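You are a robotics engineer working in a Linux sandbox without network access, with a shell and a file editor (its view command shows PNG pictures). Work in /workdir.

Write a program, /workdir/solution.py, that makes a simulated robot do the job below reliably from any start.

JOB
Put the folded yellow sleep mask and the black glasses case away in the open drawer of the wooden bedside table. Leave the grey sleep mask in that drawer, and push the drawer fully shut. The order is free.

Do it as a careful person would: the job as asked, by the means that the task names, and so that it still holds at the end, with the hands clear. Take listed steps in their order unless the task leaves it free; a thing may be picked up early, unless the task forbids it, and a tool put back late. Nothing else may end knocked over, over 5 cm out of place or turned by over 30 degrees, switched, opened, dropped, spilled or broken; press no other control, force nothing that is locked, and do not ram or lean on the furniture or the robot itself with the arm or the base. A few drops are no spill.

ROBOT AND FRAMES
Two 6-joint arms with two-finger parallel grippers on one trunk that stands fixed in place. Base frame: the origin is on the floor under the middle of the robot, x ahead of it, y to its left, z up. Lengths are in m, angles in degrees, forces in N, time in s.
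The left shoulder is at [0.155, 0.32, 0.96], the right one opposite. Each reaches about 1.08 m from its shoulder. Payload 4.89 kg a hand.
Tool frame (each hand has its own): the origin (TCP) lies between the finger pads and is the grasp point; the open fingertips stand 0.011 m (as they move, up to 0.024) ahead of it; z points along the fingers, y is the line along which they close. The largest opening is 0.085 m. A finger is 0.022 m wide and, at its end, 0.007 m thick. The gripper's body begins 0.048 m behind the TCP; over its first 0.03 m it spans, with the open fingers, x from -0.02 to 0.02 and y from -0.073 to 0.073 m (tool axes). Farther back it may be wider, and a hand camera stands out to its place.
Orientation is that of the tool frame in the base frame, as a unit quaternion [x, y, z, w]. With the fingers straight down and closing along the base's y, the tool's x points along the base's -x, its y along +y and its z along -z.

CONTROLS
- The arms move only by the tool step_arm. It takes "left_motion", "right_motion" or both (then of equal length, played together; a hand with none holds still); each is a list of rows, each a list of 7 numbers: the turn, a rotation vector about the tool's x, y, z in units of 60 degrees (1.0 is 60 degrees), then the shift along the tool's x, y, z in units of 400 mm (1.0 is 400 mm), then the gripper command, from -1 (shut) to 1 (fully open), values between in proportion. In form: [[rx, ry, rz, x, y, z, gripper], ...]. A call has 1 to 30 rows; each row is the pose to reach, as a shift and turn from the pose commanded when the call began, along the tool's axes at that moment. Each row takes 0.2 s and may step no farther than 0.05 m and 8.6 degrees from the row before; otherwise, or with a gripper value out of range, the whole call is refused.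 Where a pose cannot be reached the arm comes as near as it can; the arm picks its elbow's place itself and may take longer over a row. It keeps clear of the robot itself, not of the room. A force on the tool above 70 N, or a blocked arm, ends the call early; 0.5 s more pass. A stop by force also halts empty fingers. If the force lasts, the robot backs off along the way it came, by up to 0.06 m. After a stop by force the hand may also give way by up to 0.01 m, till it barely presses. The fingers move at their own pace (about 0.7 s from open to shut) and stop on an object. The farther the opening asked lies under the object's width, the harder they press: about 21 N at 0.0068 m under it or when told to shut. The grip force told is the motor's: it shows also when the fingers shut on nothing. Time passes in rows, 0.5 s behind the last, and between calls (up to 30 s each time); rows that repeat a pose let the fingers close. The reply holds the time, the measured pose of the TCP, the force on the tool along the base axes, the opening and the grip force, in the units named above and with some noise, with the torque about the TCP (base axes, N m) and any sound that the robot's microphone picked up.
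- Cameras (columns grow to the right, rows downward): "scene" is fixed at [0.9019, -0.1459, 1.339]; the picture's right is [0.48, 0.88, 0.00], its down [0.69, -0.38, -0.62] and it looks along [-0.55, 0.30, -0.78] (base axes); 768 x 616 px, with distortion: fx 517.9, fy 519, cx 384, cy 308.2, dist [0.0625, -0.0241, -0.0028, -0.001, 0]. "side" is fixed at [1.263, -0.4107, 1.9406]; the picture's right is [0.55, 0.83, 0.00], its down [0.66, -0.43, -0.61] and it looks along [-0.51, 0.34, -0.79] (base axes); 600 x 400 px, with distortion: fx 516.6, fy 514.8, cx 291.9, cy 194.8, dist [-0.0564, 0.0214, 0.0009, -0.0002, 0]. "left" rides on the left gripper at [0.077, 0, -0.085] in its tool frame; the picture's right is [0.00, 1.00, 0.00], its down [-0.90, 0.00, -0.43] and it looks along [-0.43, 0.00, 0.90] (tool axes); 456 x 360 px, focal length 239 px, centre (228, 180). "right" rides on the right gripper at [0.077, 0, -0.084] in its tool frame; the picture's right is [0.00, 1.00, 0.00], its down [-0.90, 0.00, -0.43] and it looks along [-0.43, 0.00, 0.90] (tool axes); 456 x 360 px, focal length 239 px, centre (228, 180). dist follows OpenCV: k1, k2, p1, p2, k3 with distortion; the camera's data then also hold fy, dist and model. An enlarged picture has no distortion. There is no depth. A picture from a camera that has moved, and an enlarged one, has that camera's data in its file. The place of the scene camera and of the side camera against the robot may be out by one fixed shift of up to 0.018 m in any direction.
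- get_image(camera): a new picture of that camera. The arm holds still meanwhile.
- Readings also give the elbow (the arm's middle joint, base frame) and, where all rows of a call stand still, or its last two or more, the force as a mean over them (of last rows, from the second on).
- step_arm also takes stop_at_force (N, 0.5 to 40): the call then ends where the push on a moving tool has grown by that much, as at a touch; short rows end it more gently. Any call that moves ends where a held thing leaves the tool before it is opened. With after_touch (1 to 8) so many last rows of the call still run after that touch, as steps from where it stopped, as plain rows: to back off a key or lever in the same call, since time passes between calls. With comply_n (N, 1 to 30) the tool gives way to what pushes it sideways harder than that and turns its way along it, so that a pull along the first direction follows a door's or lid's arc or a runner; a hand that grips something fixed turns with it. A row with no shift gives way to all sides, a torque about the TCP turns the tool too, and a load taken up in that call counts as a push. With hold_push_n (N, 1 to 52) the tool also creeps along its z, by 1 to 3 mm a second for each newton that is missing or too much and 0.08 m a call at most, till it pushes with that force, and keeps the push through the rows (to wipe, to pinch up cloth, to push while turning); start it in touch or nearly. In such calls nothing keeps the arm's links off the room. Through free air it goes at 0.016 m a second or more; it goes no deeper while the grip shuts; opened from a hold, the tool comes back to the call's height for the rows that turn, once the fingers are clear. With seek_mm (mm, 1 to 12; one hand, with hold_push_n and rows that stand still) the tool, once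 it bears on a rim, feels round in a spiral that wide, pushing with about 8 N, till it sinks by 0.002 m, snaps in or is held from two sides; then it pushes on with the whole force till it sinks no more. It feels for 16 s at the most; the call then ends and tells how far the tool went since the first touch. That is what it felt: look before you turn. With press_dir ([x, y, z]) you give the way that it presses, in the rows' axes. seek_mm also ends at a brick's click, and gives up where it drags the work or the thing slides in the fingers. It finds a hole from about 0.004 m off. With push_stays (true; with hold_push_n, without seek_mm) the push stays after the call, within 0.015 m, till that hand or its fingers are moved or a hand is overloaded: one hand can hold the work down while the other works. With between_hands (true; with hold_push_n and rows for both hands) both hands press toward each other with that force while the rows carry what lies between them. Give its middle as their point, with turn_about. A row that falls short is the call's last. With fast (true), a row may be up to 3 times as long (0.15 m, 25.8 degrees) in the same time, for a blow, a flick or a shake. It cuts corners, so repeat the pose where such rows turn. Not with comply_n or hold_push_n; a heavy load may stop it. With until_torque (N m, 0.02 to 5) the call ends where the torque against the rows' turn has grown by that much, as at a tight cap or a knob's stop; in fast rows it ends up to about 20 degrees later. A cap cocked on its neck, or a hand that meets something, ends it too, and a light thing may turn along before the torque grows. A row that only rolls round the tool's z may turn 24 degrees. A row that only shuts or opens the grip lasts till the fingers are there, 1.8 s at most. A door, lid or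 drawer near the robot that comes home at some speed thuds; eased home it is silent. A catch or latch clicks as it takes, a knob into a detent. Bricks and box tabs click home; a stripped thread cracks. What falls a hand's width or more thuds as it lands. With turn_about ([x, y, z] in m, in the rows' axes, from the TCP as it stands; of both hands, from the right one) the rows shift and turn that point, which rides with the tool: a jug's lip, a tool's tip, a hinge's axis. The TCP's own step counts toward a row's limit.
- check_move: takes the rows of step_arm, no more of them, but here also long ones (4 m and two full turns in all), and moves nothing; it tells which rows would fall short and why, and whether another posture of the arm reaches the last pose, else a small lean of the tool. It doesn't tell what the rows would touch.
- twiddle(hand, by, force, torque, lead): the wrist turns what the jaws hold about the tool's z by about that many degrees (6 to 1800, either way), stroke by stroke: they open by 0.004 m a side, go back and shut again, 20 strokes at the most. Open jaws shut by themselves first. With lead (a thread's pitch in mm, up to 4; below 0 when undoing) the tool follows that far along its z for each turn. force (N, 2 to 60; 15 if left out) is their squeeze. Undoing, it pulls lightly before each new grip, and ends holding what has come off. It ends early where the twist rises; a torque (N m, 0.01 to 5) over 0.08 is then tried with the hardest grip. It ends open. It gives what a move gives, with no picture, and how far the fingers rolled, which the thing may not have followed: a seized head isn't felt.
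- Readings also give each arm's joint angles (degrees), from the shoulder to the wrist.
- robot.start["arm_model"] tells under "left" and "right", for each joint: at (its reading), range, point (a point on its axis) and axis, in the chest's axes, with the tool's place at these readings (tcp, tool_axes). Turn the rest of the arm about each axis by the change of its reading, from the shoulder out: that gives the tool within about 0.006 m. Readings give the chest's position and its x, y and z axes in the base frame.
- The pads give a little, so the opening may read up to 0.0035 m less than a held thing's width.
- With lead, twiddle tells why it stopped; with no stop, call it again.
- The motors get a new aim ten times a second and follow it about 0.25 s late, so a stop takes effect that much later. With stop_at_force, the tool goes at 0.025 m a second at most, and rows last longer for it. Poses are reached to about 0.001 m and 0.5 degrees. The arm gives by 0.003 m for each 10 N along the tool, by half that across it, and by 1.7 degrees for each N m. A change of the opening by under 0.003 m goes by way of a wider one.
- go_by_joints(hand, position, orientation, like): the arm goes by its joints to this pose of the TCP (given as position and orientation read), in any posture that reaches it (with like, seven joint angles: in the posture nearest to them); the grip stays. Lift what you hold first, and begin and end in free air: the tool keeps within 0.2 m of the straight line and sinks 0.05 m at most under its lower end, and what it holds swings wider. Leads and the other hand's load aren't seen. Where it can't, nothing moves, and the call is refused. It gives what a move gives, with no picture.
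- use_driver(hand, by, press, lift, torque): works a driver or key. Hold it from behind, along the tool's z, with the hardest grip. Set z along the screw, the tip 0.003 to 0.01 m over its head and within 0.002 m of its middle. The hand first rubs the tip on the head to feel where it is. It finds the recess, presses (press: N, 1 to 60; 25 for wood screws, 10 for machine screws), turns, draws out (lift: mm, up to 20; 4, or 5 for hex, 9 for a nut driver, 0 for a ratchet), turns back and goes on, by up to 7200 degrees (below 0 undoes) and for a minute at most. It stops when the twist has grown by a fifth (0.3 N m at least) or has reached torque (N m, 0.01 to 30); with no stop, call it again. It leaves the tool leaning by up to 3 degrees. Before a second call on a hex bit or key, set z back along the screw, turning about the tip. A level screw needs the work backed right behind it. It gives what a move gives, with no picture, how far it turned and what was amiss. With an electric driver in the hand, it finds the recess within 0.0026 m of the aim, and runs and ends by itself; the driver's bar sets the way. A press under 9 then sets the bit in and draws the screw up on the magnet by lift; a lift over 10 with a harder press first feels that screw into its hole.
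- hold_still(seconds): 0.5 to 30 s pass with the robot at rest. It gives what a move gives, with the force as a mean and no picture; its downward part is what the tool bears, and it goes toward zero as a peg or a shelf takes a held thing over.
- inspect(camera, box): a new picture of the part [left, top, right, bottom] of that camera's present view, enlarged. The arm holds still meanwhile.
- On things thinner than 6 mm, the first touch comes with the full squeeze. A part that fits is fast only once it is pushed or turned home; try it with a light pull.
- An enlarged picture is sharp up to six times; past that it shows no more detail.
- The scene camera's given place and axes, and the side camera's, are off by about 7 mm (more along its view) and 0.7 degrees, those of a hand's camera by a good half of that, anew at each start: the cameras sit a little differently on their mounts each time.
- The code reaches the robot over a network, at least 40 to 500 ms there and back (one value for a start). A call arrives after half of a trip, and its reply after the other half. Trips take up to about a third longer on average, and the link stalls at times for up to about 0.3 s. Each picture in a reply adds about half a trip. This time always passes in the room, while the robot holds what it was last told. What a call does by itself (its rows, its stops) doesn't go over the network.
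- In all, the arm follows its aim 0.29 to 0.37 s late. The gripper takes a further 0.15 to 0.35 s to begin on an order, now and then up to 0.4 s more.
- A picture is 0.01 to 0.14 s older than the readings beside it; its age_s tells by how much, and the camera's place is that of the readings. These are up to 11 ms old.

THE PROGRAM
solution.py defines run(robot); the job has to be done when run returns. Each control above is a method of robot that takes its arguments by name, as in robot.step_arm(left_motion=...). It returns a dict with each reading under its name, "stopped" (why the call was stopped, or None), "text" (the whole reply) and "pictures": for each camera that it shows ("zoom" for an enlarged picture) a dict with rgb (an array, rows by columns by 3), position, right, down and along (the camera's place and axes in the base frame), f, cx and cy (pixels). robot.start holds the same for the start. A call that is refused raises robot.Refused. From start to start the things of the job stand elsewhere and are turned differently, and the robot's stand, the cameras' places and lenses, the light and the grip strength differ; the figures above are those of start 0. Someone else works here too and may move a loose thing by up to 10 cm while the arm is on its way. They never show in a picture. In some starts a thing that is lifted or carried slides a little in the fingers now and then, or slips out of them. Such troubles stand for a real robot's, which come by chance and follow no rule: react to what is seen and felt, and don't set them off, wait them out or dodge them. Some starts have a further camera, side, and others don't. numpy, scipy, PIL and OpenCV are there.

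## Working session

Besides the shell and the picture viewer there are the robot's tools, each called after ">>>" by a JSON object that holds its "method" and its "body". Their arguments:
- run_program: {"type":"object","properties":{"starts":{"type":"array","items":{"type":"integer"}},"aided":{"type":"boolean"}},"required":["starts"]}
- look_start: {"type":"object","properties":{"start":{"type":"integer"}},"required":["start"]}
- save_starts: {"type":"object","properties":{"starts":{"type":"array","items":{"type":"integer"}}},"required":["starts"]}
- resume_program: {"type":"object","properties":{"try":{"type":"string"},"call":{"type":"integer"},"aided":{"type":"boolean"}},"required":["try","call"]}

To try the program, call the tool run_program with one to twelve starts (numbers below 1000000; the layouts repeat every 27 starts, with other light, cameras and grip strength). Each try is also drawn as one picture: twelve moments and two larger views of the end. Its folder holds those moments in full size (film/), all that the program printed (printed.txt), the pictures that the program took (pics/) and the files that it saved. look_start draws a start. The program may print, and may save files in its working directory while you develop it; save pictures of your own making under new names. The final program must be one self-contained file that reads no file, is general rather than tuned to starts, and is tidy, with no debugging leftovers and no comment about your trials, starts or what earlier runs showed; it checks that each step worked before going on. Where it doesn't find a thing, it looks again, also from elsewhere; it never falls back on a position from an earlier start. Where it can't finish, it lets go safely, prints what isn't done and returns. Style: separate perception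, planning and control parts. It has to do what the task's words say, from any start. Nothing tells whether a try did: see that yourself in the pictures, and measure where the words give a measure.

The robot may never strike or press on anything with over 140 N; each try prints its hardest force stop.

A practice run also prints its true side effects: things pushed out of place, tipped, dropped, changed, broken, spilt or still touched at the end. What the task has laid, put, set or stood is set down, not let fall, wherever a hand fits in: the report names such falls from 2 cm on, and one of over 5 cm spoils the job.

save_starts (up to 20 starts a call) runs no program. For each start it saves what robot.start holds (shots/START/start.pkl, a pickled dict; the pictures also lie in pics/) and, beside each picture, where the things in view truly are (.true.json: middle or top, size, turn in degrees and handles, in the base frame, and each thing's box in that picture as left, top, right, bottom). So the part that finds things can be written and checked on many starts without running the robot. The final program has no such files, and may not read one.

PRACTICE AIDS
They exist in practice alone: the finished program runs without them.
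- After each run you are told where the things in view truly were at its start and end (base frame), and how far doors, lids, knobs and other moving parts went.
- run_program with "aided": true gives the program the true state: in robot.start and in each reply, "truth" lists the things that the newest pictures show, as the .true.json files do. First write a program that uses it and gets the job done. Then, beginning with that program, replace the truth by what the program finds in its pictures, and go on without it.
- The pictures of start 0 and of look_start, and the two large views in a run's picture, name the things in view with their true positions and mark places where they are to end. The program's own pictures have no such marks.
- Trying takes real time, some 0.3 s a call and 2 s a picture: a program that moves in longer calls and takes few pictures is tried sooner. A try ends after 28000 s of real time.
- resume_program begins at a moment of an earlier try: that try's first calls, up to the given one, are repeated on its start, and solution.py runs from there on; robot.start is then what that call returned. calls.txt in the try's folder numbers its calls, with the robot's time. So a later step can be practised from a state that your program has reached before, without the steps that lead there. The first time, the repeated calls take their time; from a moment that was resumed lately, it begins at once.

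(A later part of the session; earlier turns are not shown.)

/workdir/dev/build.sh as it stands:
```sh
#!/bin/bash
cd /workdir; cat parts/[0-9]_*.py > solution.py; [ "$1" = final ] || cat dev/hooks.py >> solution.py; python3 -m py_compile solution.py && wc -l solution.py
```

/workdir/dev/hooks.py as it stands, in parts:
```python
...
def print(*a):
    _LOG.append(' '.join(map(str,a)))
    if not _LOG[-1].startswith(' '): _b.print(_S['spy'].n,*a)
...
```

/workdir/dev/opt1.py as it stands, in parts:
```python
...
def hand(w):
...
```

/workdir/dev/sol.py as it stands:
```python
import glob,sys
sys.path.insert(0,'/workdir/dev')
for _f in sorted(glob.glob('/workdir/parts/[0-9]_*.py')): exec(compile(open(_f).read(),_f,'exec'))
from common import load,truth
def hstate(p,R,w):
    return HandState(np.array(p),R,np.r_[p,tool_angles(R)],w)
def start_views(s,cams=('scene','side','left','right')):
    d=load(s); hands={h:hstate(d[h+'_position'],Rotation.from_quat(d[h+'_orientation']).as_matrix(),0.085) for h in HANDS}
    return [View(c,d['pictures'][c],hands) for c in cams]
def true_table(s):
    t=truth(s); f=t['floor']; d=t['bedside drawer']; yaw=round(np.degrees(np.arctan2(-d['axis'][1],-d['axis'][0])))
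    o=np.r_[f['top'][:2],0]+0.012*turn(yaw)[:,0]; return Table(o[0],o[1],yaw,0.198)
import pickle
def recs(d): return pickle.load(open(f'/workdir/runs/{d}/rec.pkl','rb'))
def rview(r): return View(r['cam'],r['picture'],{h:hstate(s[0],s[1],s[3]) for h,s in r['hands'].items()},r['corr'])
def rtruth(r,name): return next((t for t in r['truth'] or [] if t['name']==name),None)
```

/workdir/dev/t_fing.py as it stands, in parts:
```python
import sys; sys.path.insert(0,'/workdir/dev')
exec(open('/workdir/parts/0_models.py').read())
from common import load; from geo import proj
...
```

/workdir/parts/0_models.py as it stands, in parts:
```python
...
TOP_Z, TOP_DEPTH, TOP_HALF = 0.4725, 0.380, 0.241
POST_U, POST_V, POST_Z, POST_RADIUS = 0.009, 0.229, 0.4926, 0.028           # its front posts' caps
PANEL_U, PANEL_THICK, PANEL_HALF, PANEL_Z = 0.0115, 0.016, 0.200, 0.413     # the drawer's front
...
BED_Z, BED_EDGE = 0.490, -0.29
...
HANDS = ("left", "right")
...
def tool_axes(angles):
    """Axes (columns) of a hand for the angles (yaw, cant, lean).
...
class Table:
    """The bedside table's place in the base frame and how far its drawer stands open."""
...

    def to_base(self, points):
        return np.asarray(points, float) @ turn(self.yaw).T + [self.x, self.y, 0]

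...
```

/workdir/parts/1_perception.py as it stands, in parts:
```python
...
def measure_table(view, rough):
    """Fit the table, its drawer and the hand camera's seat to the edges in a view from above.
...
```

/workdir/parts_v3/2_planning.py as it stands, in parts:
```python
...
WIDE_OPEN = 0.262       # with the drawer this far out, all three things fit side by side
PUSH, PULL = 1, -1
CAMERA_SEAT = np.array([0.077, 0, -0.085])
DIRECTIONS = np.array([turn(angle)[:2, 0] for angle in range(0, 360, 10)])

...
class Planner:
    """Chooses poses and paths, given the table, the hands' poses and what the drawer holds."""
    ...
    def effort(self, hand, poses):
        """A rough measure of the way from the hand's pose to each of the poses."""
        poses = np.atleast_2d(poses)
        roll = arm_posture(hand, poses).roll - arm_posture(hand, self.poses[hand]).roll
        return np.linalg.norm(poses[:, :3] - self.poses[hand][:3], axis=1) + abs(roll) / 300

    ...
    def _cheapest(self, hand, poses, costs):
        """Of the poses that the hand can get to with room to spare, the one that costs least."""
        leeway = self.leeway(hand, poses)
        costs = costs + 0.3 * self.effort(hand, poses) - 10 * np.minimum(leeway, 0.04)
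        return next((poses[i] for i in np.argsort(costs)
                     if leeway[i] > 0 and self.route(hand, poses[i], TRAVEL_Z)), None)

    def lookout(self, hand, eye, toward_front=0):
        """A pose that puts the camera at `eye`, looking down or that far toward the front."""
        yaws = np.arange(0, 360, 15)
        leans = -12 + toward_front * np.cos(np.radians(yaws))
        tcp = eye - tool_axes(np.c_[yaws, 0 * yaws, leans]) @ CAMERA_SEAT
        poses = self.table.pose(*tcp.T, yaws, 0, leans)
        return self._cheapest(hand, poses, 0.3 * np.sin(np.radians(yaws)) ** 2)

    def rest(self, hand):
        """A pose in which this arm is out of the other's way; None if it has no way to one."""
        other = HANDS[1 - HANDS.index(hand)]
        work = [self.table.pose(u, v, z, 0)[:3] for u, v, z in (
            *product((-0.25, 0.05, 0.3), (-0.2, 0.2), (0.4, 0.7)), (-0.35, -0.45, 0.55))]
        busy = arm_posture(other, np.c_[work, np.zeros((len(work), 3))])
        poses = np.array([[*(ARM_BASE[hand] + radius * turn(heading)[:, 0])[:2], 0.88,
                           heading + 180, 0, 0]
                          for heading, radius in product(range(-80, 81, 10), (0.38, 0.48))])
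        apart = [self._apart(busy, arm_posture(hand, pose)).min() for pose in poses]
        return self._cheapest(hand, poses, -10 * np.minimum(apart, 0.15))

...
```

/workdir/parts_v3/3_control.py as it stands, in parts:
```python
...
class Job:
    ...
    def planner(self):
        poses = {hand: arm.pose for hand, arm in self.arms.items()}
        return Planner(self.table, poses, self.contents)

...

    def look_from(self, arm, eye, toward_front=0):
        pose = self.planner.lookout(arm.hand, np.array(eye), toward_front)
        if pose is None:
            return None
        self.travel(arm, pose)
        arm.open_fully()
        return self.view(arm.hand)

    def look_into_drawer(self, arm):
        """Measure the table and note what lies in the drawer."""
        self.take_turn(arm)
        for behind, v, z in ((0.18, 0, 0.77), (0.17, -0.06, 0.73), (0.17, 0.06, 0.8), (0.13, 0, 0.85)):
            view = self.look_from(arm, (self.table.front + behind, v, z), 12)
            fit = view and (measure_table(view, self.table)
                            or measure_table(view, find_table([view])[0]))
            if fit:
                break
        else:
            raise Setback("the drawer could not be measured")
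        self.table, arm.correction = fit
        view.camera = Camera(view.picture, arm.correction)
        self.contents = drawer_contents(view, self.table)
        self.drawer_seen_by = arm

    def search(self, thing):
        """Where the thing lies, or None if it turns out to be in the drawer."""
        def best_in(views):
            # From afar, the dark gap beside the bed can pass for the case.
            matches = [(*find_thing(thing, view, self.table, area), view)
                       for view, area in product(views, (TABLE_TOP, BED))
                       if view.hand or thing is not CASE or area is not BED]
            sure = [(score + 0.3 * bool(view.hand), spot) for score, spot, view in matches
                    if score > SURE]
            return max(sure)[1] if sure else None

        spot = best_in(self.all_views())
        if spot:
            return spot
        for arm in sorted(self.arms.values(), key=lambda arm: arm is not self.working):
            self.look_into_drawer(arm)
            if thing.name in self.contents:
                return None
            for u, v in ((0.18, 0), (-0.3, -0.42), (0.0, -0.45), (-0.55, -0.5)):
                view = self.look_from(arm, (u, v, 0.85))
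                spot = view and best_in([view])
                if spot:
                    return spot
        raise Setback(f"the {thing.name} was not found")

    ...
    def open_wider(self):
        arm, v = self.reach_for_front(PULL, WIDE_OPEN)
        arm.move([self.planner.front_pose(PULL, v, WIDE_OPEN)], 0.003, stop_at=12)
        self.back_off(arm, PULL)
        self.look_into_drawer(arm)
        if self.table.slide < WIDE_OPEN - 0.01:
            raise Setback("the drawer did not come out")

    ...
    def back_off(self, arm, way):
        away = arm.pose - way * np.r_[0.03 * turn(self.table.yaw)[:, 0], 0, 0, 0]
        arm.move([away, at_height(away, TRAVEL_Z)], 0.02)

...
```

```bash
cd /workdir; python3 - <<'EOF'
p='parts/2_planning.py'; s=open(p).read()
s=s.replace('''CAMERA_SEAT = np.array([0.077, 0, -0.085])
''','''CAMERA_SEAT = np.array([0.077, 0, -0.085])                                  # in the tool frame
CAMERA_AXES = np.array([[0, 1, 0], [-0.9, 0, -0.43], [-0.43, 0, 0.9]]).T
CLEAR_VIEW = np.array([[-0.93, -0.73], [0.93, 0.15]])       # tangents of what the fingers leave free
''')
a=s.index("    def lookout("); b=s.index("    def rest(")
s=s[:a]+'''    def lookout(self, hand, eye, sights):
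        """A pose that puts the camera at `eye`, with the sights in view as far as can be."""
        angles = np.array(list(product(range(0, 360, 15), (-8, 0, 8), range(-32, 1, 8))))
        axes = tool_axes(angles)
        local = (sights - eye) @ axes @ CAMERA_AXES
        tangents = local[..., :2] / local[..., 2:]
        margin = np.minimum(tangents - CLEAR_VIEW[0], CLEAR_VIEW[1] - tangents).min((1, 2))
        poses = self.table.pose(*(eye - axes @ CAMERA_SEAT).T, *angles.T)
        return self._cheapest(hand, poses, 0.005 * abs(angles[:, 1]) - 2 * np.minimum(margin, 0.05))

'''+s[b:]
s=s.replace("for i in np.argsort(costs)\n","for i in np.argsort(costs)[:40]\n")
s=s.replace("costs = costs + 0.3 * self.effort(hand, poses) - 10 * np.minimum(leeway, 0.04)\n","costs = costs + 0.3 * self.effort(hand, poses) - 10 * np.minimum(leeway, 0.04)\n        costs[leeway <= 0] = np.inf\n")
open(p,'w').write(s)

p='parts/3_control.py'; s=open(p).read()
s=s.replace('''    def look_from(self, arm, eye, toward_front=0):
        pose = self.planner.lookout(arm.hand, np.array(eye), toward_front)''','''    def look_from(self, arm, eye, sights):
        pose = self.planner.lookout(arm.hand, np.array(eye), np.array(sights))''')
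a=s.index("        for behind, v, z in (("); b=s.index("            if fit:")
s=s[:a]+'''        rim = [(u, v, z) for u, z in ((self.table.front - PANEL_THICK, PANEL_Z), (0, TOP_Z))
               for v in (-TOP_HALF, TOP_HALF)]
        for behind, v, z in ((0.18, 0, 0.78), (0.2, -0.04, 0.85), (0.2, 0.04, 0.85), (0.15, 0, 0.9)):
            view = self.look_from(arm, (min(self.table.front + behind, 0), v, z), rim)
            fit = view and measure_table(view, self.table)
'''+s[b:]
s=s.replace("view = self.look_from(arm, (u, v, 0.85))","view = self.look_from(arm, (u, v, 0.85), [(u + side, v, BED_Z) for side in (-0.15, 0.15)])")
s=s.replace('''        self.back_off(arm, PULL)
''','''        self.back_off(arm, PULL)
        self.table = self.table.with_slide(WIDE_OPEN)
''')
open(p,'w').write(s)
p='parts/0_models.py'; s=open(p).read()
s=s.replace('''    def to_base(self, points):''','''    def with_slide(self, slide):
        return Table(self.x, self.y, self.yaw, slide)

    def to_base(self, points):''')
open(p,'w').write(s)
EOF
cat > dev/t_look.py <<'EOF'
from sol import *
import time
for s in range(27):
    T=true_table(s); v=start_views(s,('left','right')); poses={'left':v[0].hand.pose,'right':v[1].hand.pose}; out=[]
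    for slide in (0.198,0.26):
      T=T.with_slide(slide)
      for h in HANDS:
        o=HANDS[1-HANDS.index(h)]; P=Planner(T,dict(poses),{}); P.poses[o]=P.rest(o)
        rim=np.array([(u, v, z) for u, z in ((T.front - PANEL_THICK, PANEL_Z), (0, TOP_Z)) for v in (-TOP_HALF, TOP_HALF)])
        eye=np.array([min(T.front+.18,0),0,.78]); p=P.lookout(h,eye,rim)
        if p is None: out.append(h[0]+' none'); continue
        ang=p[3:]-[T.yaw,0,0]; l=(rim-eye)@tool_axes(ang)@CAMERA_AXES; t=l[:,:2]/l[:,2:]
        out.append('%s %4.0f %3.0f %3.0f m%5.2f'%(h[0],*ang,np.minimum(t-CLEAR_VIEW[0],CLEAR_VIEW[1]-t).min()))
    print('%2d'%s,' | '.join(out))
EOF
cd dev; python3 t_look.py
```

```text
 0 l  180   0 -24 m 0.14 | r  345   0   0 m-0.02 | l  180   0 -24 m 0.01 | r   30   8  -8 m-0.26
 1 l  180   0 -24 m 0.14 | r  345   0   0 m-0.02 | l  180   0 -24 m 0.01 | r  180   0 -16 m-0.04
 2 l  180   0 -24 m 0.14 | r  345   0   0 m-0.02 | l  180   0 -24 m 0.01 | r  165  -8 -16 m-0.18
 3 l  180   0 -24 m 0.14 | r  345   0   0 m-0.02 | l  180   0 -24 m 0.01 | r  345   0  -8 m-0.15
 4 l  180   0 -24 m 0.14 | r  180   0 -16 m-0.01 | l  180   0 -24 m 0.01 | r  180   0 -24 m 0.01
 5 l  180   0 -24 m 0.14 | r  345   0   0 m-0.02 | l  180   0 -24 m 0.01 | r  345   0  -8 m-0.15
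 6 l  180   0 -24 m 0.14 | r    0   0   0 m 0.06 | l  180   0 -24 m 0.01 | r  180   0 -24 m 0.01
 7 l  180   0 -24 m 0.14 | r  345   0   0 m-0.02 | l  180   0 -24 m 0.01 | r  345   0  -8 m-0.15
 8 l  180   0 -24 m 0.14 | r  345   0   0 m-0.02 | l  180   0 -24 m 0.01 | r  180   0 -16 m-0.04
 9 l  180   0 -24 m 0.14 | r   15   0   0 m-0.02 | l  180   0 -24 m 0.01 | r  180   0 -16 m-0.04
10 l  180   0 -24 m 0.14 | r  345   0   0 m-0.02 | l  180   0 -24 m 0.01 | r  345   0  -8 m-0.15
11 l  180   0 -24 m 0.14 | r  345   0   0 m-0.02 | l  180   0 -24 m 0.01 | r  345   0  -8 m-0.15
12 l  180   0 -24 m 0.14 | r    0   0   0 m 0.06 | l  180   0 -24 m 0.01 | r  180   0 -16 m-0.04
13 l  180   0 -24 m 0.14 | r  345   0   0 m-0.02 | l  180   0 -24 m 0.01 | r  180   0 -16 m-0.04
14 l  180   0 -24 m 0.14 | r  345   0   0 m-0.02 | l  180   0 -24 m 0.01 | r  180   0 -16 m-0.04
15 l  180   0 -24 m 0.14 | r  180   0 -24 m 0.14 | l  180   0 -24 m 0.01 | r  180   0 -24 m 0.01
16 l  180   0 -24 m 0.14 | r  345   0   0 m-0.02 | l  180   0 -24 m 0.01 | r  345   0  -8 m-0.15
17 l  180   0 -24 m 0.14 | r  345   0   0 m-0.02 | l  180   0 -24 m 0.01 | r  180   0 -16 m-0.04
18 l  180   0 -24 m 0.14 | r  345   0   0 m-0.02 | l  180   0 -24 m 0.01 | r  345   0  -8 m-0.15
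19 l  180   0 -24 m 0.14 | r   15   0   0 m-0.02 | l  180   0 -24 m 0.01 | r  180   0 -16 m-0.04
20 l  180   0 -24 m 0.14 | r  345   0   0 m-0.02 | l  180   0 -24 m 0.01 | r  180   0 -16 m-0.04
21 l none | r  180   0 -24 m 0.14 | l none | r  180   0 -24 m 0.01
22 l  180   0 -24 m 0.14 | r  345   0   0 m-0.02 | l  180   0 -24 m 0.01 | r  345   0  -8 m-0.15
23 l  180   0 -24 m 0.14 | r  345   0   0 m-0.02 | l  180   0 -24 m 0.01 | r   30   8  -8 m-0.26
24 l  180   0 -24 m 0.14 | r  345   0   0 m-0.02 | l  180   0 -24 m 0.01 | r  345   0  -8 m-0.15
25 l  180   0 -24 m 0.14 | r  345   0   0 m-0.02 | l  180   0 -24 m 0.01 | r  345   0  -8 m-0.15
26 l  180   0 -24 m 0.14 | r  345   0   0 m-0.02 | l  180   0 -24 m 0.01 | r  345   0  -8 m-0.15
```

```bash
cd /workdir; python3 - <<'EOF'
p='parts/3_control.py'; s=open(p).read()
s=s.replace('''        rim = [(u, v, z) for u, z in ((self.table.front - PANEL_THICK, PANEL_Z), (0, TOP_Z))
               for v in (-TOP_HALF, TOP_HALF)]
''','''        rim = [(u, side * v, z) for side in (1, -1) for u, v, z in (
            (self.table.front - PANEL_THICK, PANEL_HALF, PANEL_Z), (0, POST_V, TOP_Z))]
''')
open(p,'w').write(s)
EOF
dev/build.sh
```

```text
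1401 solution.py
```

>>> {"method": "run_program", "body": {"starts": [0,10,11,13,14,15,17,18], "aided": true}}

```text
start 0: the program ran to its end; ended at 277 s after 91 calls; force stops 0; side effects: none; picture: runs/022_start0/film.png
truly, at the start (base frame, m): yellow sleep mask middle [0.506, -0.169, 0.498]; bedside drawer top [0.476, 0.329, 0.307], turned -45.0 degrees; glasses case middle [0.521, 0.631, 0.493], turned -123.0 degrees; bedside drawer middle [0.458, 0.311, 0.338], slid to 0.198 (shut 0.0, open 0.27)
truly, at the end (base frame, m): yellow sleep mask middle [0.633, 0.469, 0.315]; glasses case middle [0.629, 0.365, 0.327], turned 14.0 degrees; bedside drawer middle [0.598, 0.451, 0.338], slid to 0.0 (shut 0.0, open 0.27); grey sleep mask middle [0.499, 0.458, 0.315]
truly, parts that move: bedside drawer slides from 0 (shut) to 270 (open) mm: 198 at the start, -0 to 259.8 on the way, 0 at the end
sounds []
91 cpu 71 s

start 10: the program ran to its end; ended at 316 s after 97 calls; force stops 0; side effects: none; picture: runs/022_start10/film.png
truly, at the start (base frame, m): yellow sleep mask middle [0.506, -0.169, 0.498]; bedside drawer top [0.476, 0.329, 0.307], turned -45.0 degrees; glasses case middle [0.474, 0.477, 0.493], turned -172.0 degrees; bedside drawer middle [0.458, 0.311, 0.338], slid to 0.198 (shut 0.0, open 0.27)
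truly, at the end (base frame, m): yellow sleep mask middle [0.643, 0.46, 0.315]; glasses case middle [0.629, 0.35, 0.327], turned -172.0 degrees; bedside drawer middle [0.598, 0.451, 0.338], slid to 0.0 (shut 0.0, open 0.27); grey sleep mask middle [0.499, 0.458, 0.315]
truly, parts that move: bedside drawer slides from 0 (shut) to 270 (open) mm: 198 at the start, -0 to 262.2 on the way, 0 at the end
sounds []
97 cpu 73 s

start 11: the program ran to its end; ended at 307 s after 89 calls; force stops 0; side effects: none; picture: runs/022_start11/film.png
truly, at the start (base frame, m): yellow sleep mask middle [0.506, -0.169, 0.498]; bedside drawer top [0.476, 0.329, 0.307], turned -45.0 degrees; glasses case middle [0.519, 0.39, 0.493], turned 163.0 degrees; bedside drawer middle [0.458, 0.311, 0.338], slid to 0.198 (shut 0.0, open 0.27)
truly, at the end (base frame, m): yellow sleep mask middle [0.626, 0.478, 0.315]; glasses case middle [0.631, 0.374, 0.327], turned 10.0 degrees; bedside drawer middle [0.598, 0.451, 0.338], slid to 0.0 (shut 0.0, open 0.27); grey sleep mask middle [0.499, 0.458, 0.315]
truly, parts that move: bedside drawer slides from 0 (shut) to 270 (open) mm: 198 at the start, -0 to 261.4 on the way, 0 at the end
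sounds []
89 cpu 70 s

start 13: the program ran to its end; ended at 302 s after 91 calls; force stops 0; side effects: none; picture: runs/022_start13/film.png
truly, at the start (base frame, m): yellow sleep mask middle [0.506, -0.24, 0.498]; bedside drawer top [0.476, 0.259, 0.307], turned -45.0 degrees; glasses case middle [0.53, 0.55, 0.493], turned -16.0 degrees; bedside drawer middle [0.458, 0.24, 0.338], slid to 0.198 (shut 0.0, open 0.27)
truly, at the end (base frame, m): yellow sleep mask middle [0.567, 0.31, 0.315]; glasses case middle [0.67, 0.332, 0.327], turned 99.0 degrees; bedside drawer middle [0.598, 0.38, 0.338], slid to 0.0 (shut 0.0, open 0.27); grey sleep mask middle [0.499, 0.387, 0.315]
truly, parts that move: bedside drawer slides from 0 (shut) to 270 (open) mm: 198 at the start, -0 to 258.9 on the way, 0 at the end
sounds []
91 cpu 72 s

start 14: the program ran to its end; ended at 302 s after 89 calls; force stops 0; side effects: none; picture: runs/022_start14/film.png
truly, at the start (base frame, m): yellow sleep mask middle [0.506, -0.24, 0.498]; bedside drawer top [0.476, 0.258, 0.307], turned -45.0 degrees; glasses case middle [0.506, 0.393, 0.493], turned 140.0 degrees; bedside drawer middle [0.458, 0.24, 0.338], slid to 0.198 (shut 0.0, open 0.27)
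truly, at the end (base frame, m): yellow sleep mask middle [0.639, 0.385, 0.315]; glasses case middle [0.631, 0.28, 0.327], turned -172.0 degrees; bedside drawer middle [0.598, 0.38, 0.338], slid to 0.0 (shut 0.0, open 0.27); grey sleep mask middle [0.499, 0.387, 0.315]
truly, parts that move: bedside drawer slides from 0 (shut) to 270 (open) mm: 198 at the start, -0 to 258.8 on the way, 0 at the end
sounds []
89 cpu 69 s

start 15: the program ran to its end; ended at 294 s after 93 calls; force stops 0; side effects: none; picture: runs/022_start15/film.png
truly, at the start (base frame, m): yellow sleep mask middle [0.506, -0.311, 0.498]; bedside drawer top [0.476, 0.188, 0.307], turned -45.0 degrees; glasses case middle [0.534, 0.291, 0.493], turned 76.0 degrees; bedside drawer middle [0.458, 0.17, 0.338], slid to 0.198 (shut 0.0, open 0.27)
truly, at the end (base frame, m): yellow sleep mask middle [0.636, 0.321, 0.315]; glasses case middle [0.625, 0.215, 0.327], turned 3.0 degrees; bedside drawer middle [0.598, 0.31, 0.338], slid to 0.0 (shut 0.0, open 0.27); grey sleep mask middle [0.499, 0.316, 0.315]
truly, parts that move: bedside drawer slides from 0 (shut) to 270 (open) mm: 198 at the start, -0 to 259.9 on the way, 0 at the end; lower mask drawer slides from 0 (shut) to 170 (open) mm: 0 at the start, 0 to 0 on the way, 0 at the end
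sounds []
93 cpu 76 s

start 17: the program ran to its end; ended at 291 s after 93 calls; force stops 0; side effects: none; picture: runs/022_start17/film.png
truly, at the start (base frame, m): yellow sleep mask middle [0.506, -0.24, 0.498]; bedside drawer top [0.476, 0.259, 0.307], turned -45.0 degrees; glasses case middle [0.46, 0.466, 0.493], turned -83.0 degrees; bedside drawer middle [0.458, 0.24, 0.338], slid to 0.198 (shut 0.0, open 0.27); grey sleep mask middle [0.359, 0.247, 0.315]
truly, at the end (base frame, m): yellow sleep mask middle [0.629, 0.385, 0.315]; glasses case middle [0.63, 0.269, 0.327], turned -173.0 degrees; bedside drawer middle [0.598, 0.38, 0.338], slid to 0.0 (shut 0.0, open 0.27); grey sleep mask middle [0.499, 0.387, 0.315]
truly, parts that move: bedside drawer slides from 0 (shut) to 270 (open) mm: 198 at the start, -0 to 258 on the way, 0 at the end
sounds []
93 cpu 73 s

start 18: the program ran to its end; ended at 279 s after 90 calls; force stops 0; side effects: none; picture: runs/022_start18/film.png
truly, at the start (base frame, m): yellow sleep mask middle [0.506, -0.169, 0.498]; bedside drawer top [0.476, 0.329, 0.307], turned -45.0 degrees; glasses case middle [0.573, 0.404, 0.493], turned -48.0 degrees; bedside drawer middle [0.458, 0.311, 0.338], slid to 0.198 (shut 0.0, open 0.27)
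truly, at the end (base frame, m): yellow sleep mask middle [0.626, 0.47, 0.315]; glasses case middle [0.629, 0.372, 0.327], turned 8.0 degrees; bedside drawer middle [0.598, 0.451, 0.338], slid to -0.0 (shut 0.0, open 0.27); grey sleep mask middle [0.499, 0.458, 0.315]
truly, parts that move: bedside drawer slides from 0 (shut) to 270 (open) mm: 198 at the start, -0 to 261.1 on the way, -0 at the end
sounds []
90 cpu 68 s
```

```bash
cd /workdir; for d in runs/022_*; do echo == $d; grep -E "in hand|measure_table|Setback|left the" $d/log.txt | cut -c1-170 | sed 's/np.float64//'; done
```

```text
== runs/022_start0
  measure_table 4 ([0.4862, 0.3398, 44.7799, 0.1991], [4.8, -2.9, -1.4, 0.0, 2.0, -1.1], ('err', [-1.7, -0.5]))
  measure_table 5 ([0.4851, 0.3374, 44.745, 0.2584], [4.9, -2.6, -1.5, -0.2, 1.2, -0.7], ('err', [-1.6, 0.9]))
  measure_table 10 ([0.4839, 0.3363, 45.0863, 0.2586], [1.9, 0.1, 4.1, -0.9, 0.8, 0.9], ('err', [0.4, 1.2]))
  in hand 15 ([1.7, -4.8, 6.3], (-0.8), 0)
  in hand 16 ([2.0, -4.6, 6.4], (-0.4), 0)
  in hand 17 ([1.7, -5.3, 6.3], (-0.9), 0)
  measure_table 18 ([0.4857, 0.3369, 45.1093, 0.2584], [3.1, 1.4, 3.3, -0.9, 0.8, 1.0], ('err', [-1.6, 2.1]))
  in hand 26 ([-17.8, -0.7, 10.3], False, None)
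  in hand 27 ([-16.0, 1.5, 8.9], False, None)
  in hand 28 ([-16.1, 1.7, 8.1], False, None)
  measure_table 29 ([0.4839, 0.3359, 45.1269, 0.2586], [1.9, 0.2, 3.8, -1.0, 0.6, 0.2], ('err', [0.6, 1.6]))
== runs/022_start10
  measure_table 4 ([0.4836, 0.3372, 44.9968, 0.1994], [2.5, -0.0, 1.1, -0.7, 0.8, 0.5], ('err', [2.2, -0.4]))
  measure_table 5 ([0.482, 0.3354, 44.9018, 0.2611], [2.3, 0.6, 1.1, -0.0, 0.4, 0.8], ('err', [2.7, -0.3]))
  measure_table 10 ([0.483, 0.3359, 45.3929, 0.261], [-2.4, -4.3, -8.0, -0.1, 0.6, 1.5], ('err', [1.5, 0.6]))
  in hand 16 ([2.2, 4.7, 7.4], (0.5), 0)
  in hand 17 ([2.9, 4.0, 6.1], (-0.5), 9)
  in hand 18 ([2.8, 3.5, 6.8], (-0.5), 9)
  measure_table 19 ([0.483, 0.3379, 45.3115, 0.2601], [-1.2, -3.8, -8.0, 0.1, 0.8, 1.9], ('err', [-0.8, -0.9]))
   [71] 217.7 l n=27 {'hold': 4} T=[-0.3263, -0.3785, 0.5111] w=0.0762 F=[-0.8, 0.8, 0.6] stopped in row 7 (left hand): the held thing left the tool; the commanded pose i
  in hand 27 ([-19.0, 0.3, 10.5], False, None)
  in hand 28 ([-17.3, 1.6, 9.5], False, None)
  in hand 29 ([-16.7, 1.9, 9.5], False, None)
  measure_table 30 ([0.4837, 0.3361, 45.3735, 0.2613], [-2.2, -4.4, -8.0, 0.0, 0.6, 0.9], ('err', [1.1, 0.9]))
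== runs/022_start11
  measure_table 4 ([0.4847, 0.3365, 45.3429, 0.2], [-0.6, -3.9, -7.4, 0.2, -1.2, -0.7], ('err', [2.6, 0.9]))
  measure_table 5 ([0.4844, 0.3363, 45.5391, 0.2638], [-0.6, -3.7, -7.9, -0.2, -1.3, -0.1], ('err', [3.8, 2.2]))
  measure_table 10 ([0.4853, 0.3377, 45.1576, 0.2596], [5.1, 2.1, 4.3, -0.3, 2.3, 1.2], ('err', [-2.1, 1.3]))
  in hand 14 ([2.2, -4.7, 8.1], (0.1), 1)
  in hand 15 ([2.2, -4.9, 7.7], (0.8), 1)
  in hand 16 ([2.8, -5.1, 7.5], (0.8), 1)
  measure_table 17 ([0.4844, 0.338, 45.0469, 0.2633], [4.0, 1.8, 3.5, -0.5, 2.2, 2.4], ('err', [2.1, 0.4]))
  in hand 25 ([-18.0, -0.8, 10.3], False, None)
  in hand 26 ([-17.1, 0.9, 9.6], False, None)
  in hand 27 ([-16.9, 1.9, 8.3], False, None)
  measure_table 28 ([0.4858, 0.3379, 45.0423, 0.2597], [5.1, 2.3, 4.2, -0.1, 2.2, 2.2], ('err', [-2.4, 1.4]))
== runs/022_start13
  measure_table 4 ([0.486, 0.2686, 44.5555, 0.1987], [2.1, 0.4, -9.4, -1.0, 0.7, -0.5], ('err', [-1.2, 0.2]))
  measure_table 5 ([0.4859, 0.2649, 44.7416, 0.2584], [1.8, 1.0, -9.1, -0.2, -0.3, -1.0], ('err', [0.4, 2.5]))
  measure_table 10 ([0.4841, 0.2684, 45.008, 0.2562], [-2.4, -3.6, -0.1, 0.8, -2.7, -1.8], ('err', [-3.0, -0.9]))
  in hand 15 ([0.1, -4.5, 7.8], (0.1), 1)
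  in hand 16 ([0.6, -4.1, 8.6], (0.2), 3)
  in hand 17 ([0.3, -4.8, 7.8], (-0.3), 3)
  measure_table 18 ([0.4846, 0.2637, 45.0041, 0.2573], [-2.7, -2.3, -0.7, 0.2, -1.4, 0.7], ('err', [1.1, 2.7]))
  in hand 26 ([-17.0, 0.6, 10.5], False, None)
  in hand 27 ([-15.1, 1.6, 10.6], False, None)
  in hand 28 ([-15.7, 2.2, 9.7], False, None)
  measure_table 29 ([0.484, 0.2682, 44.9381, 0.2564], [-2.5, -3.8, 0.1, 0.5, -2.5, -1.5], ('err', [-2.6, -0.9]))
== runs/022_start14
  measure_table 4 ([0.487, 0.2676, 44.923, 0.1988], [4.2, -2.9, -4.3, -0.4, 0.3, -1.2], ('err', [-1.7, 1.0]))
  measure_table 5 ([0.484, 0.2652, 44.9706, 0.2573], [4.7, -2.5, -3.5, -0.2, -0.4, -0.8], ('err', [-0.3, 0.5]))
  measure_table 10 ([0.4843, 0.266, 44.9573, 0.2567], [5.3, -0.3, -2.6, -0.3, 0.8, -1.2], ('err', [-1.6, 0.2]))
  in hand 14 ([-0.2, 5.0, 8.2], (-0.8), 1)
  in hand 15 ([0.3, 4.9, 7.9], (-1.2), 1)
  in hand 16 ([0.5, 3.8, 7.9], (-1.1), 1)
  measure_table 17 ([0.4847, 0.2652, 44.9142, 0.2574], [4.9, 0.9, -3.2, -0.6, 0.7, -0.3], ('err', [-0.7, 1.0]))
  in hand 25 ([-18.6, 0.7, 10.1], False, None)
  in hand 26 ([-16.5, 2.5, 9.8], False, None)
  in hand 27 ([-16.3, 2.0, 8.8], False, None)
  measure_table 28 ([0.4851, 0.266, 44.9395, 0.2573], [5.1, -0.2, -3.0, -0.1, 0.5, -0.5], ('err', [-1.6, 0.7]))
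== runs/022_start15
  measure_table 4 ([0.4857, 0.1971, 45.0987, 0.1985], [1.3, -3.0, -2.3, -0.4, 0.8, 1.1], ('err', [-0.8, 0.5]))
  measure_table 5 ([0.4846, 0.1965, 45.1191, 0.2584], [1.3, -2.5, -2.3, -0.5, 0.4, 0.7], ('err', [-1.9, 0.2]))
  measure_table 10 None
  measure_table 11 None
  measure_table 12 ([0.4854, 0.1974, 45.2439, 0.261], [-1.1, -1.1, -7.3, -1.0, -0.7, 1.2], ('err', [-0.5, 0.3]))
  in hand 16 ([5.3, -4.2, 6.5], (-0.2), 1)
  in hand 17 ([5.4, -4.3, 7.2], (-0.4), 1)
  in hand 18 ([5.8, -4.9, 6.5], (-0.4), 0)
  measure_table 19 None
  measure_table 20 ([0.4866, 0.1962, 45.3765, 0.2615], [-0.9, -0.9, -8.3, -1.1, 0.5, 0.4], ('err', [-0.0, 2.3]))
  in hand 28 ([-16.4, -1.2, 10.9], False, None)
  in hand 29 ([-16.3, 1.6, 10.7], False, None)
  in hand 30 ([-16.4, 1.7, 10.5], False, None)
  measure_table 31 ([0.4852, 0.1966, 45.1536, 0.26], [-1.2, -2.5, -7.7, -0.2, 0.4, 1.7], ('err', [-0.9, 0.6]))
== runs/022_start17
  measure_table 4 ([0.4864, 0.2692, 44.8476, 0.1979], [0.6, -2.8, -0.1, -0.6, 1.3, 1.8], ('err', [-2.6, 0.1]))
  measure_table 5 ([0.4844, 0.2623, 45.1448, 0.2577], [1.4, -3.2, 0.2, -0.9, 1.2, 0.2], ('err', [3.3, 3.1]))
  measure_table 10 ([0.484, 0.2656, 44.9101, 0.2569], [2.1, 1.3, 3.5, -0.5, -0.0, -1.8], ('err', [0.4, 0.2]))
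  in hand 16 ([3.7, 4.1, 7.0], (-3.0), 1)
  in hand 17 ([3.7, 3.7, 7.2], (-2.8), 4)
  in hand 18 ([3.0, 3.6, 6.7], (-2.8), 4)
  measure_table 19 ([0.4854, 0.2654, 44.8101, 0.2566], [3.2, 1.9, 2.6, -0.9, -0.5, -0.9], ('err', [-0.7, 1.2]))
  in hand 27 ([-16.9, -0.2, 10.6], False, None)
  in hand 28 ([-14.6, 0.3, 10.0], False, None)
  in hand 29 ([-14.8, 0.2, 9.3], False, None)
  measure_table 30 ([0.4842, 0.2654, 44.9016, 0.2567], [1.9, 1.1, 3.5, -0.8, 0.1, -1.8], ('err', [0.2, 0.4]))
== runs/022_start18
  measure_table 4 ([0.4828, 0.3397, 45.0609, 0.1987], [-0.1, -2.9, -0.8, 0.4, 2.0, 2.7], ('err', [0.3, -2.8]))
  measure_table 5 ([0.4815, 0.3387, 45.0959, 0.2601], [-0.3, -2.7, -1.2, 0.4, 2.2, 2.7], ('err', [1.1, -2.8]))
  measure_table 10 ([0.4841, 0.3371, 44.9904, 0.2588], [1.0, -1.5, -2.2, 0.3, -0.4, -1.1], ('err', [-0.9, 0.0]))
  in hand 14 ([0.4, -4.4, 6.6], (-0.3), 0)
  in hand 15 ([-0.0, -4.6, 6.8], (-0.9), 4)
  in hand 16 ([-0.1, -4.2, 6.8], (-0.9), 4)
  measure_table 17 ([0.4849, 0.3347, 44.9617, 0.2598], [0.4, -0.1, -2.3, -0.4, -0.7, 0.1], ('err', [1.2, 2.2]))
  in hand 25 ([-15.8, 0.9, 9.8], False, None)
  in hand 26 ([-14.6, 1.8, 9.0], False, None)
  in hand 27 ([-14.8, 0.9, 8.5], False, None)
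  measure_table 28 ([0.4842, 0.3372, 44.9319, 0.2585], [1.1, -1.4, -2.0, 0.0, -0.6, -0.9], ('err', [-1.3, -0.1]))
```

>>> {"method": "run_program", "body": {"starts": [19,20,22,23,24,25,26,5,16,27,28,29], "aided": true}}

```text
start 19: the program ran to its end; ended at 326 s after 87 calls; force stops 0; side effects: none; picture: runs/023_start19/film.png
truly, at the start (base frame, m): yellow sleep mask middle [0.576, -0.24, 0.498]; bedside drawer top [0.547, 0.258, 0.307], turned -45.0 degrees; glasses case middle [0.694, 0.36, 0.493], turned -69.0 degrees; bedside drawer middle [0.529, 0.24, 0.338], slid to 0.198 (shut 0.0, open 0.27)
truly, at the end (base frame, m): yellow sleep mask middle [0.699, 0.392, 0.315]; glasses case middle [0.693, 0.29, 0.327], turned -2.0 degrees; bedside drawer middle [0.669, 0.38, 0.338], slid to 0.0 (shut 0.0, open 0.27); grey sleep mask middle [0.57, 0.387, 0.315]
truly, parts that move: bedside drawer slides from 0 (shut) to 270 (open) mm: 198 at the start, -0 to 258.4 on the way, 0 at the end
sounds []
87 cpu 86 s

start 20: the program ran to its end; ended at 330 s after 92 calls; force stops 0; side effects: none; picture: runs/023_start20/film.png
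truly, at the start (base frame, m): yellow sleep mask middle [0.506, -0.24, 0.498]; bedside drawer top [0.476, 0.258, 0.307], turned -45.0 degrees; glasses case middle [0.468, 0.414, 0.493], turned -100.0 degrees; bedside drawer middle [0.458, 0.24, 0.338], slid to 0.198 (shut 0.0, open 0.27)
truly, at the end (base frame, m): yellow sleep mask middle [0.629, 0.395, 0.315]; glasses case middle [0.629, 0.291, 0.327], turned -5.0 degrees; bedside drawer middle [0.598, 0.38, 0.338], slid to 0.0 (shut 0.0, open 0.27); grey sleep mask middle [0.499, 0.387, 0.315]
truly, parts that move: bedside drawer slides from 0 (shut) to 270 (open) mm: 198 at the start, -0 to 262.3 on the way, 0 at the end
sounds []
92 cpu 93 s

start 22: the program ran to its end; ended at 316 s after 89 calls; force stops 0; side effects: none; picture: runs/023_start22/film.png
truly, at the start (base frame, m): yellow sleep mask middle [0.506, -0.169, 0.498]; bedside drawer top [0.476, 0.329, 0.307], turned -45.0 degrees; glasses case middle [0.739, 0.406, 0.493], turned 0.0 degrees; bedside drawer middle [0.458, 0.311, 0.338], slid to 0.198 (shut 0.0, open 0.27)
truly, at the end (base frame, m): yellow sleep mask middle [0.628, 0.466, 0.315]; glasses case middle [0.621, 0.361, 0.327], turned -16.0 degrees; bedside drawer middle [0.598, 0.451, 0.338], slid to 0.0 (shut 0.0, open 0.27); grey sleep mask middle [0.499, 0.458, 0.315]
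truly, parts that move: bedside drawer slides from 0 (shut) to 270 (open) mm: 198 at the start, -0 to 260.5 on the way, 0 at the end
sounds ['[88] thud']
89 cpu 90 s

start 23: the program ran to its end; ended at 310 s after 90 calls; force stops 0; side effects: none; picture: runs/023_start23/film.png
truly, at the start (base frame, m): yellow sleep mask middle [0.506, -0.169, 0.498]; bedside drawer top [0.476, 0.329, 0.307], turned -45.0 degrees; glasses case middle [0.608, 0.614, 0.493], turned -133.0 degrees; bedside drawer middle [0.458, 0.311, 0.338], slid to 0.198 (shut 0.0, open 0.27)
truly, at the end (base frame, m): yellow sleep mask middle [0.626, 0.472, 0.315]; glasses case middle [0.616, 0.365, 0.327], turned 170.0 degrees; bedside drawer middle [0.598, 0.451, 0.338], slid to 0.0 (shut 0.0, open 0.27); grey sleep mask middle [0.499, 0.458, 0.315]
truly, parts that move: bedside drawer slides from 0 (shut) to 270 (open) mm: 198 at the start, -0 to 259.9 on the way, 0 at the end
sounds []
90 cpu 89 s

start 24: the program ran to its end; ended at 350 s after 91 calls; force stops 0; side effects: none; picture: runs/023_start24/film.png
truly, at the start (base frame, m): yellow sleep mask middle [0.506, -0.169, 0.498]; bedside drawer top [0.476, 0.329, 0.307], turned -45.0 degrees; glasses case middle [0.52, 0.412, 0.493], turned -11.0 degrees; bedside drawer middle [0.458, 0.311, 0.338], slid to 0.198 (shut 0.0, open 0.27)
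truly, at the end (base frame, m): yellow sleep mask middle [0.638, 0.465, 0.315]; glasses case middle [0.628, 0.357, 0.327], turned -172.0 degrees; bedside drawer middle [0.598, 0.451, 0.338], slid to 0.0 (shut 0.0, open 0.27); grey sleep mask middle [0.499, 0.458, 0.315]
truly, parts that move: bedside drawer slides from 0 (shut) to 270 (open) mm: 198 at the start, -0 to 259.4 on the way, 0 at the end
sounds []
91 cpu 95 s

start 25: the program ran to its end; ended at 322 s after 91 calls; force stops 0; side effects: the machine was left at fault (strap fault mask yellow); picture: runs/023_start25/film.png
truly, at the start (base frame, m): yellow sleep mask middle [0.506, -0.169, 0.498]; bedside drawer top [0.476, 0.329, 0.307], turned -45.0 degrees; glasses case middle [0.751, 0.436, 0.493], turned -129.0 degrees; bedside drawer middle [0.458, 0.311, 0.338], slid to 0.198 (shut 0.0, open 0.27)
truly, at the end (base frame, m): yellow sleep mask middle [0.626, 0.472, 0.326]; glasses case middle [0.621, 0.364, 0.327], turned 169.0 degrees; bedside drawer middle [0.598, 0.451, 0.338], slid to 0.0 (shut 0.0, open 0.27); grey sleep mask middle [0.499, 0.458, 0.315]
truly, parts that move: bedside drawer slides from 0 (shut) to 270 (open) mm: 198 at the start, -0 to 260 on the way, 0 at the end
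sounds ['[89] thud']
91 cpu 91 s

start 26: the program ran to its end; ended at 312 s after 97 calls; force stops 0; side effects: none; picture: runs/023_start26/film.png
truly, at the start (base frame, m): yellow sleep mask middle [0.506, -0.169, 0.498]; bedside drawer top [0.476, 0.329, 0.307], turned -45.0 degrees; glasses case middle [0.436, 0.494, 0.493], turned -76.0 degrees; bedside drawer middle [0.458, 0.311, 0.338], slid to 0.198 (shut 0.0, open 0.27)
truly, at the end (base frame, m): yellow sleep mask middle [0.629, 0.463, 0.315]; glasses case middle [0.622, 0.36, 0.327], turned 1.0 degrees; bedside drawer middle [0.598, 0.451, 0.338], slid to 0.0 (shut 0.0, open 0.27); grey sleep mask middle [0.499, 0.458, 0.315]
truly, parts that move: bedside drawer slides from 0 (shut) to 270 (open) mm: 198 at the start, -0 to 260.6 on the way, 0 at the end
sounds []
97 cpu 95 s

start 5: the program ran to its end; ended at 314 s after 89 calls; force stops 0; side effects: none; picture: runs/023_start5/film.png
truly, at the start (base frame, m): yellow sleep mask middle [0.506, -0.169, 0.498]; bedside drawer top [0.476, 0.329, 0.307], turned -45.0 degrees; glasses case middle [0.614, 0.41, 0.493], turned -123.0 degrees; bedside drawer middle [0.458, 0.311, 0.338], slid to 0.198 (shut 0.0, open 0.27)
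truly, at the end (base frame, m): yellow sleep mask middle [0.632, 0.463, 0.315]; glasses case middle [0.631, 0.358, 0.327], turned 15.0 degrees; bedside drawer middle [0.598, 0.451, 0.338], slid to 0.0 (shut 0.0, open 0.27); grey sleep mask middle [0.499, 0.458, 0.315]
truly, parts that move: bedside drawer slides from 0 (shut) to 270 (open) mm: 198 at the start, -0 to 259.9 on the way, 0 at the end
sounds []
89 cpu 84 s

start 16: the program ran to its end; ended at 309 s after 92 calls; force stops 0; side effects: none; picture: runs/023_start16/film.png
truly, at the start (base frame, m): yellow sleep mask middle [0.506, -0.169, 0.498]; bedside drawer top [0.476, 0.329, 0.307], turned -45.0 degrees; glasses case middle [0.504, 0.464, 0.493], turned 102.0 degrees; bedside drawer middle [0.458, 0.311, 0.338], slid to 0.198 (shut 0.0, open 0.27)
truly, at the end (base frame, m): yellow sleep mask middle [0.635, 0.464, 0.315]; glasses case middle [0.63, 0.355, 0.327], turned -173.0 degrees; bedside drawer middle [0.598, 0.451, 0.338], slid to 0.0 (shut 0.0, open 0.27); grey sleep mask middle [0.499, 0.458, 0.315]
truly, parts that move: bedside drawer slides from 0 (shut) to 270 (open) mm: 198 at the start, -0 to 258.2 on the way, 0 at the end
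sounds []
92 cpu 93 s

start 27: the program ran to its end; ended at 293 s after 89 calls; force stops 0; side effects: none; picture: runs/023_start27/film.png
truly, at the start (base frame, m): yellow sleep mask middle [0.506, -0.169, 0.498]; bedside drawer top [0.476, 0.329, 0.307], turned -45.0 degrees; glasses case middle [0.521, 0.631, 0.493], turned -123.0 degrees; bedside drawer middle [0.458, 0.311, 0.338], slid to 0.198 (shut 0.0, open 0.27)
truly, at the end (base frame, m): yellow sleep mask middle [0.636, 0.466, 0.315]; glasses case middle [0.634, 0.358, 0.327], turned 7.0 degrees; bedside drawer middle [0.598, 0.451, 0.338], slid to -0.0 (shut 0.0, open 0.27); grey sleep mask middle [0.499, 0.458, 0.315]
truly, parts that move: bedside drawer slides from 0 (shut) to 270 (open) mm: 198 at the start, -0 to 261.4 on the way, -0 at the end
sounds []
89 cpu 87 s

start 28: the program ran to its end; ended at 307 s after 90 calls; force stops 0; side effects: none; picture: runs/023_start28/film.png
truly, at the start (base frame, m): yellow sleep mask middle [0.506, -0.24, 0.498]; bedside drawer top [0.476, 0.258, 0.307], turned -45.0 degrees; glasses case middle [0.69, 0.259, 0.493], turned -161.0 degrees; bedside drawer middle [0.458, 0.24, 0.338], slid to 0.198 (shut 0.0, open 0.27)
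truly, at the end (base frame, m): yellow sleep mask middle [0.703, 0.33, 0.315]; glasses case middle [0.594, 0.323, 0.327], turned 80.0 degrees; bedside drawer middle [0.598, 0.38, 0.338], slid to 0.0 (shut 0.0, open 0.27); grey sleep mask middle [0.499, 0.387, 0.315]
truly, parts that move: bedside drawer slides from 0 (shut) to 270 (open) mm: 198 at the start, -0 to 259.2 on the way, 0 at the end
sounds []
90 cpu 95 s

start 29: the program ran to its end; ended at 313 s after 89 calls; force stops 0; side effects: none; picture: runs/023_start29/film.png
truly, at the start (base frame, m): yellow sleep mask middle [0.541, -0.205, 0.498]; bedside drawer top [0.511, 0.294, 0.307], turned -45.0 degrees; glasses case middle [0.618, 0.473, 0.493], turned -137.0 degrees; bedside drawer middle [0.493, 0.276, 0.338], slid to 0.198 (shut 0.0, open 0.27)
truly, at the end (base frame, m): yellow sleep mask middle [0.66, 0.435, 0.315]; glasses case middle [0.654, 0.328, 0.327], turned 170.0 degrees; bedside drawer middle [0.633, 0.416, 0.338], slid to -0.0 (shut 0.0, open 0.27); grey sleep mask middle [0.534, 0.423, 0.315]
truly, parts that move: bedside drawer slides from 0 (shut) to 270 (open) mm: 198 at the start, -0 to 259.5 on the way, -0 at the end
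sounds []
89 cpu 90 s
```

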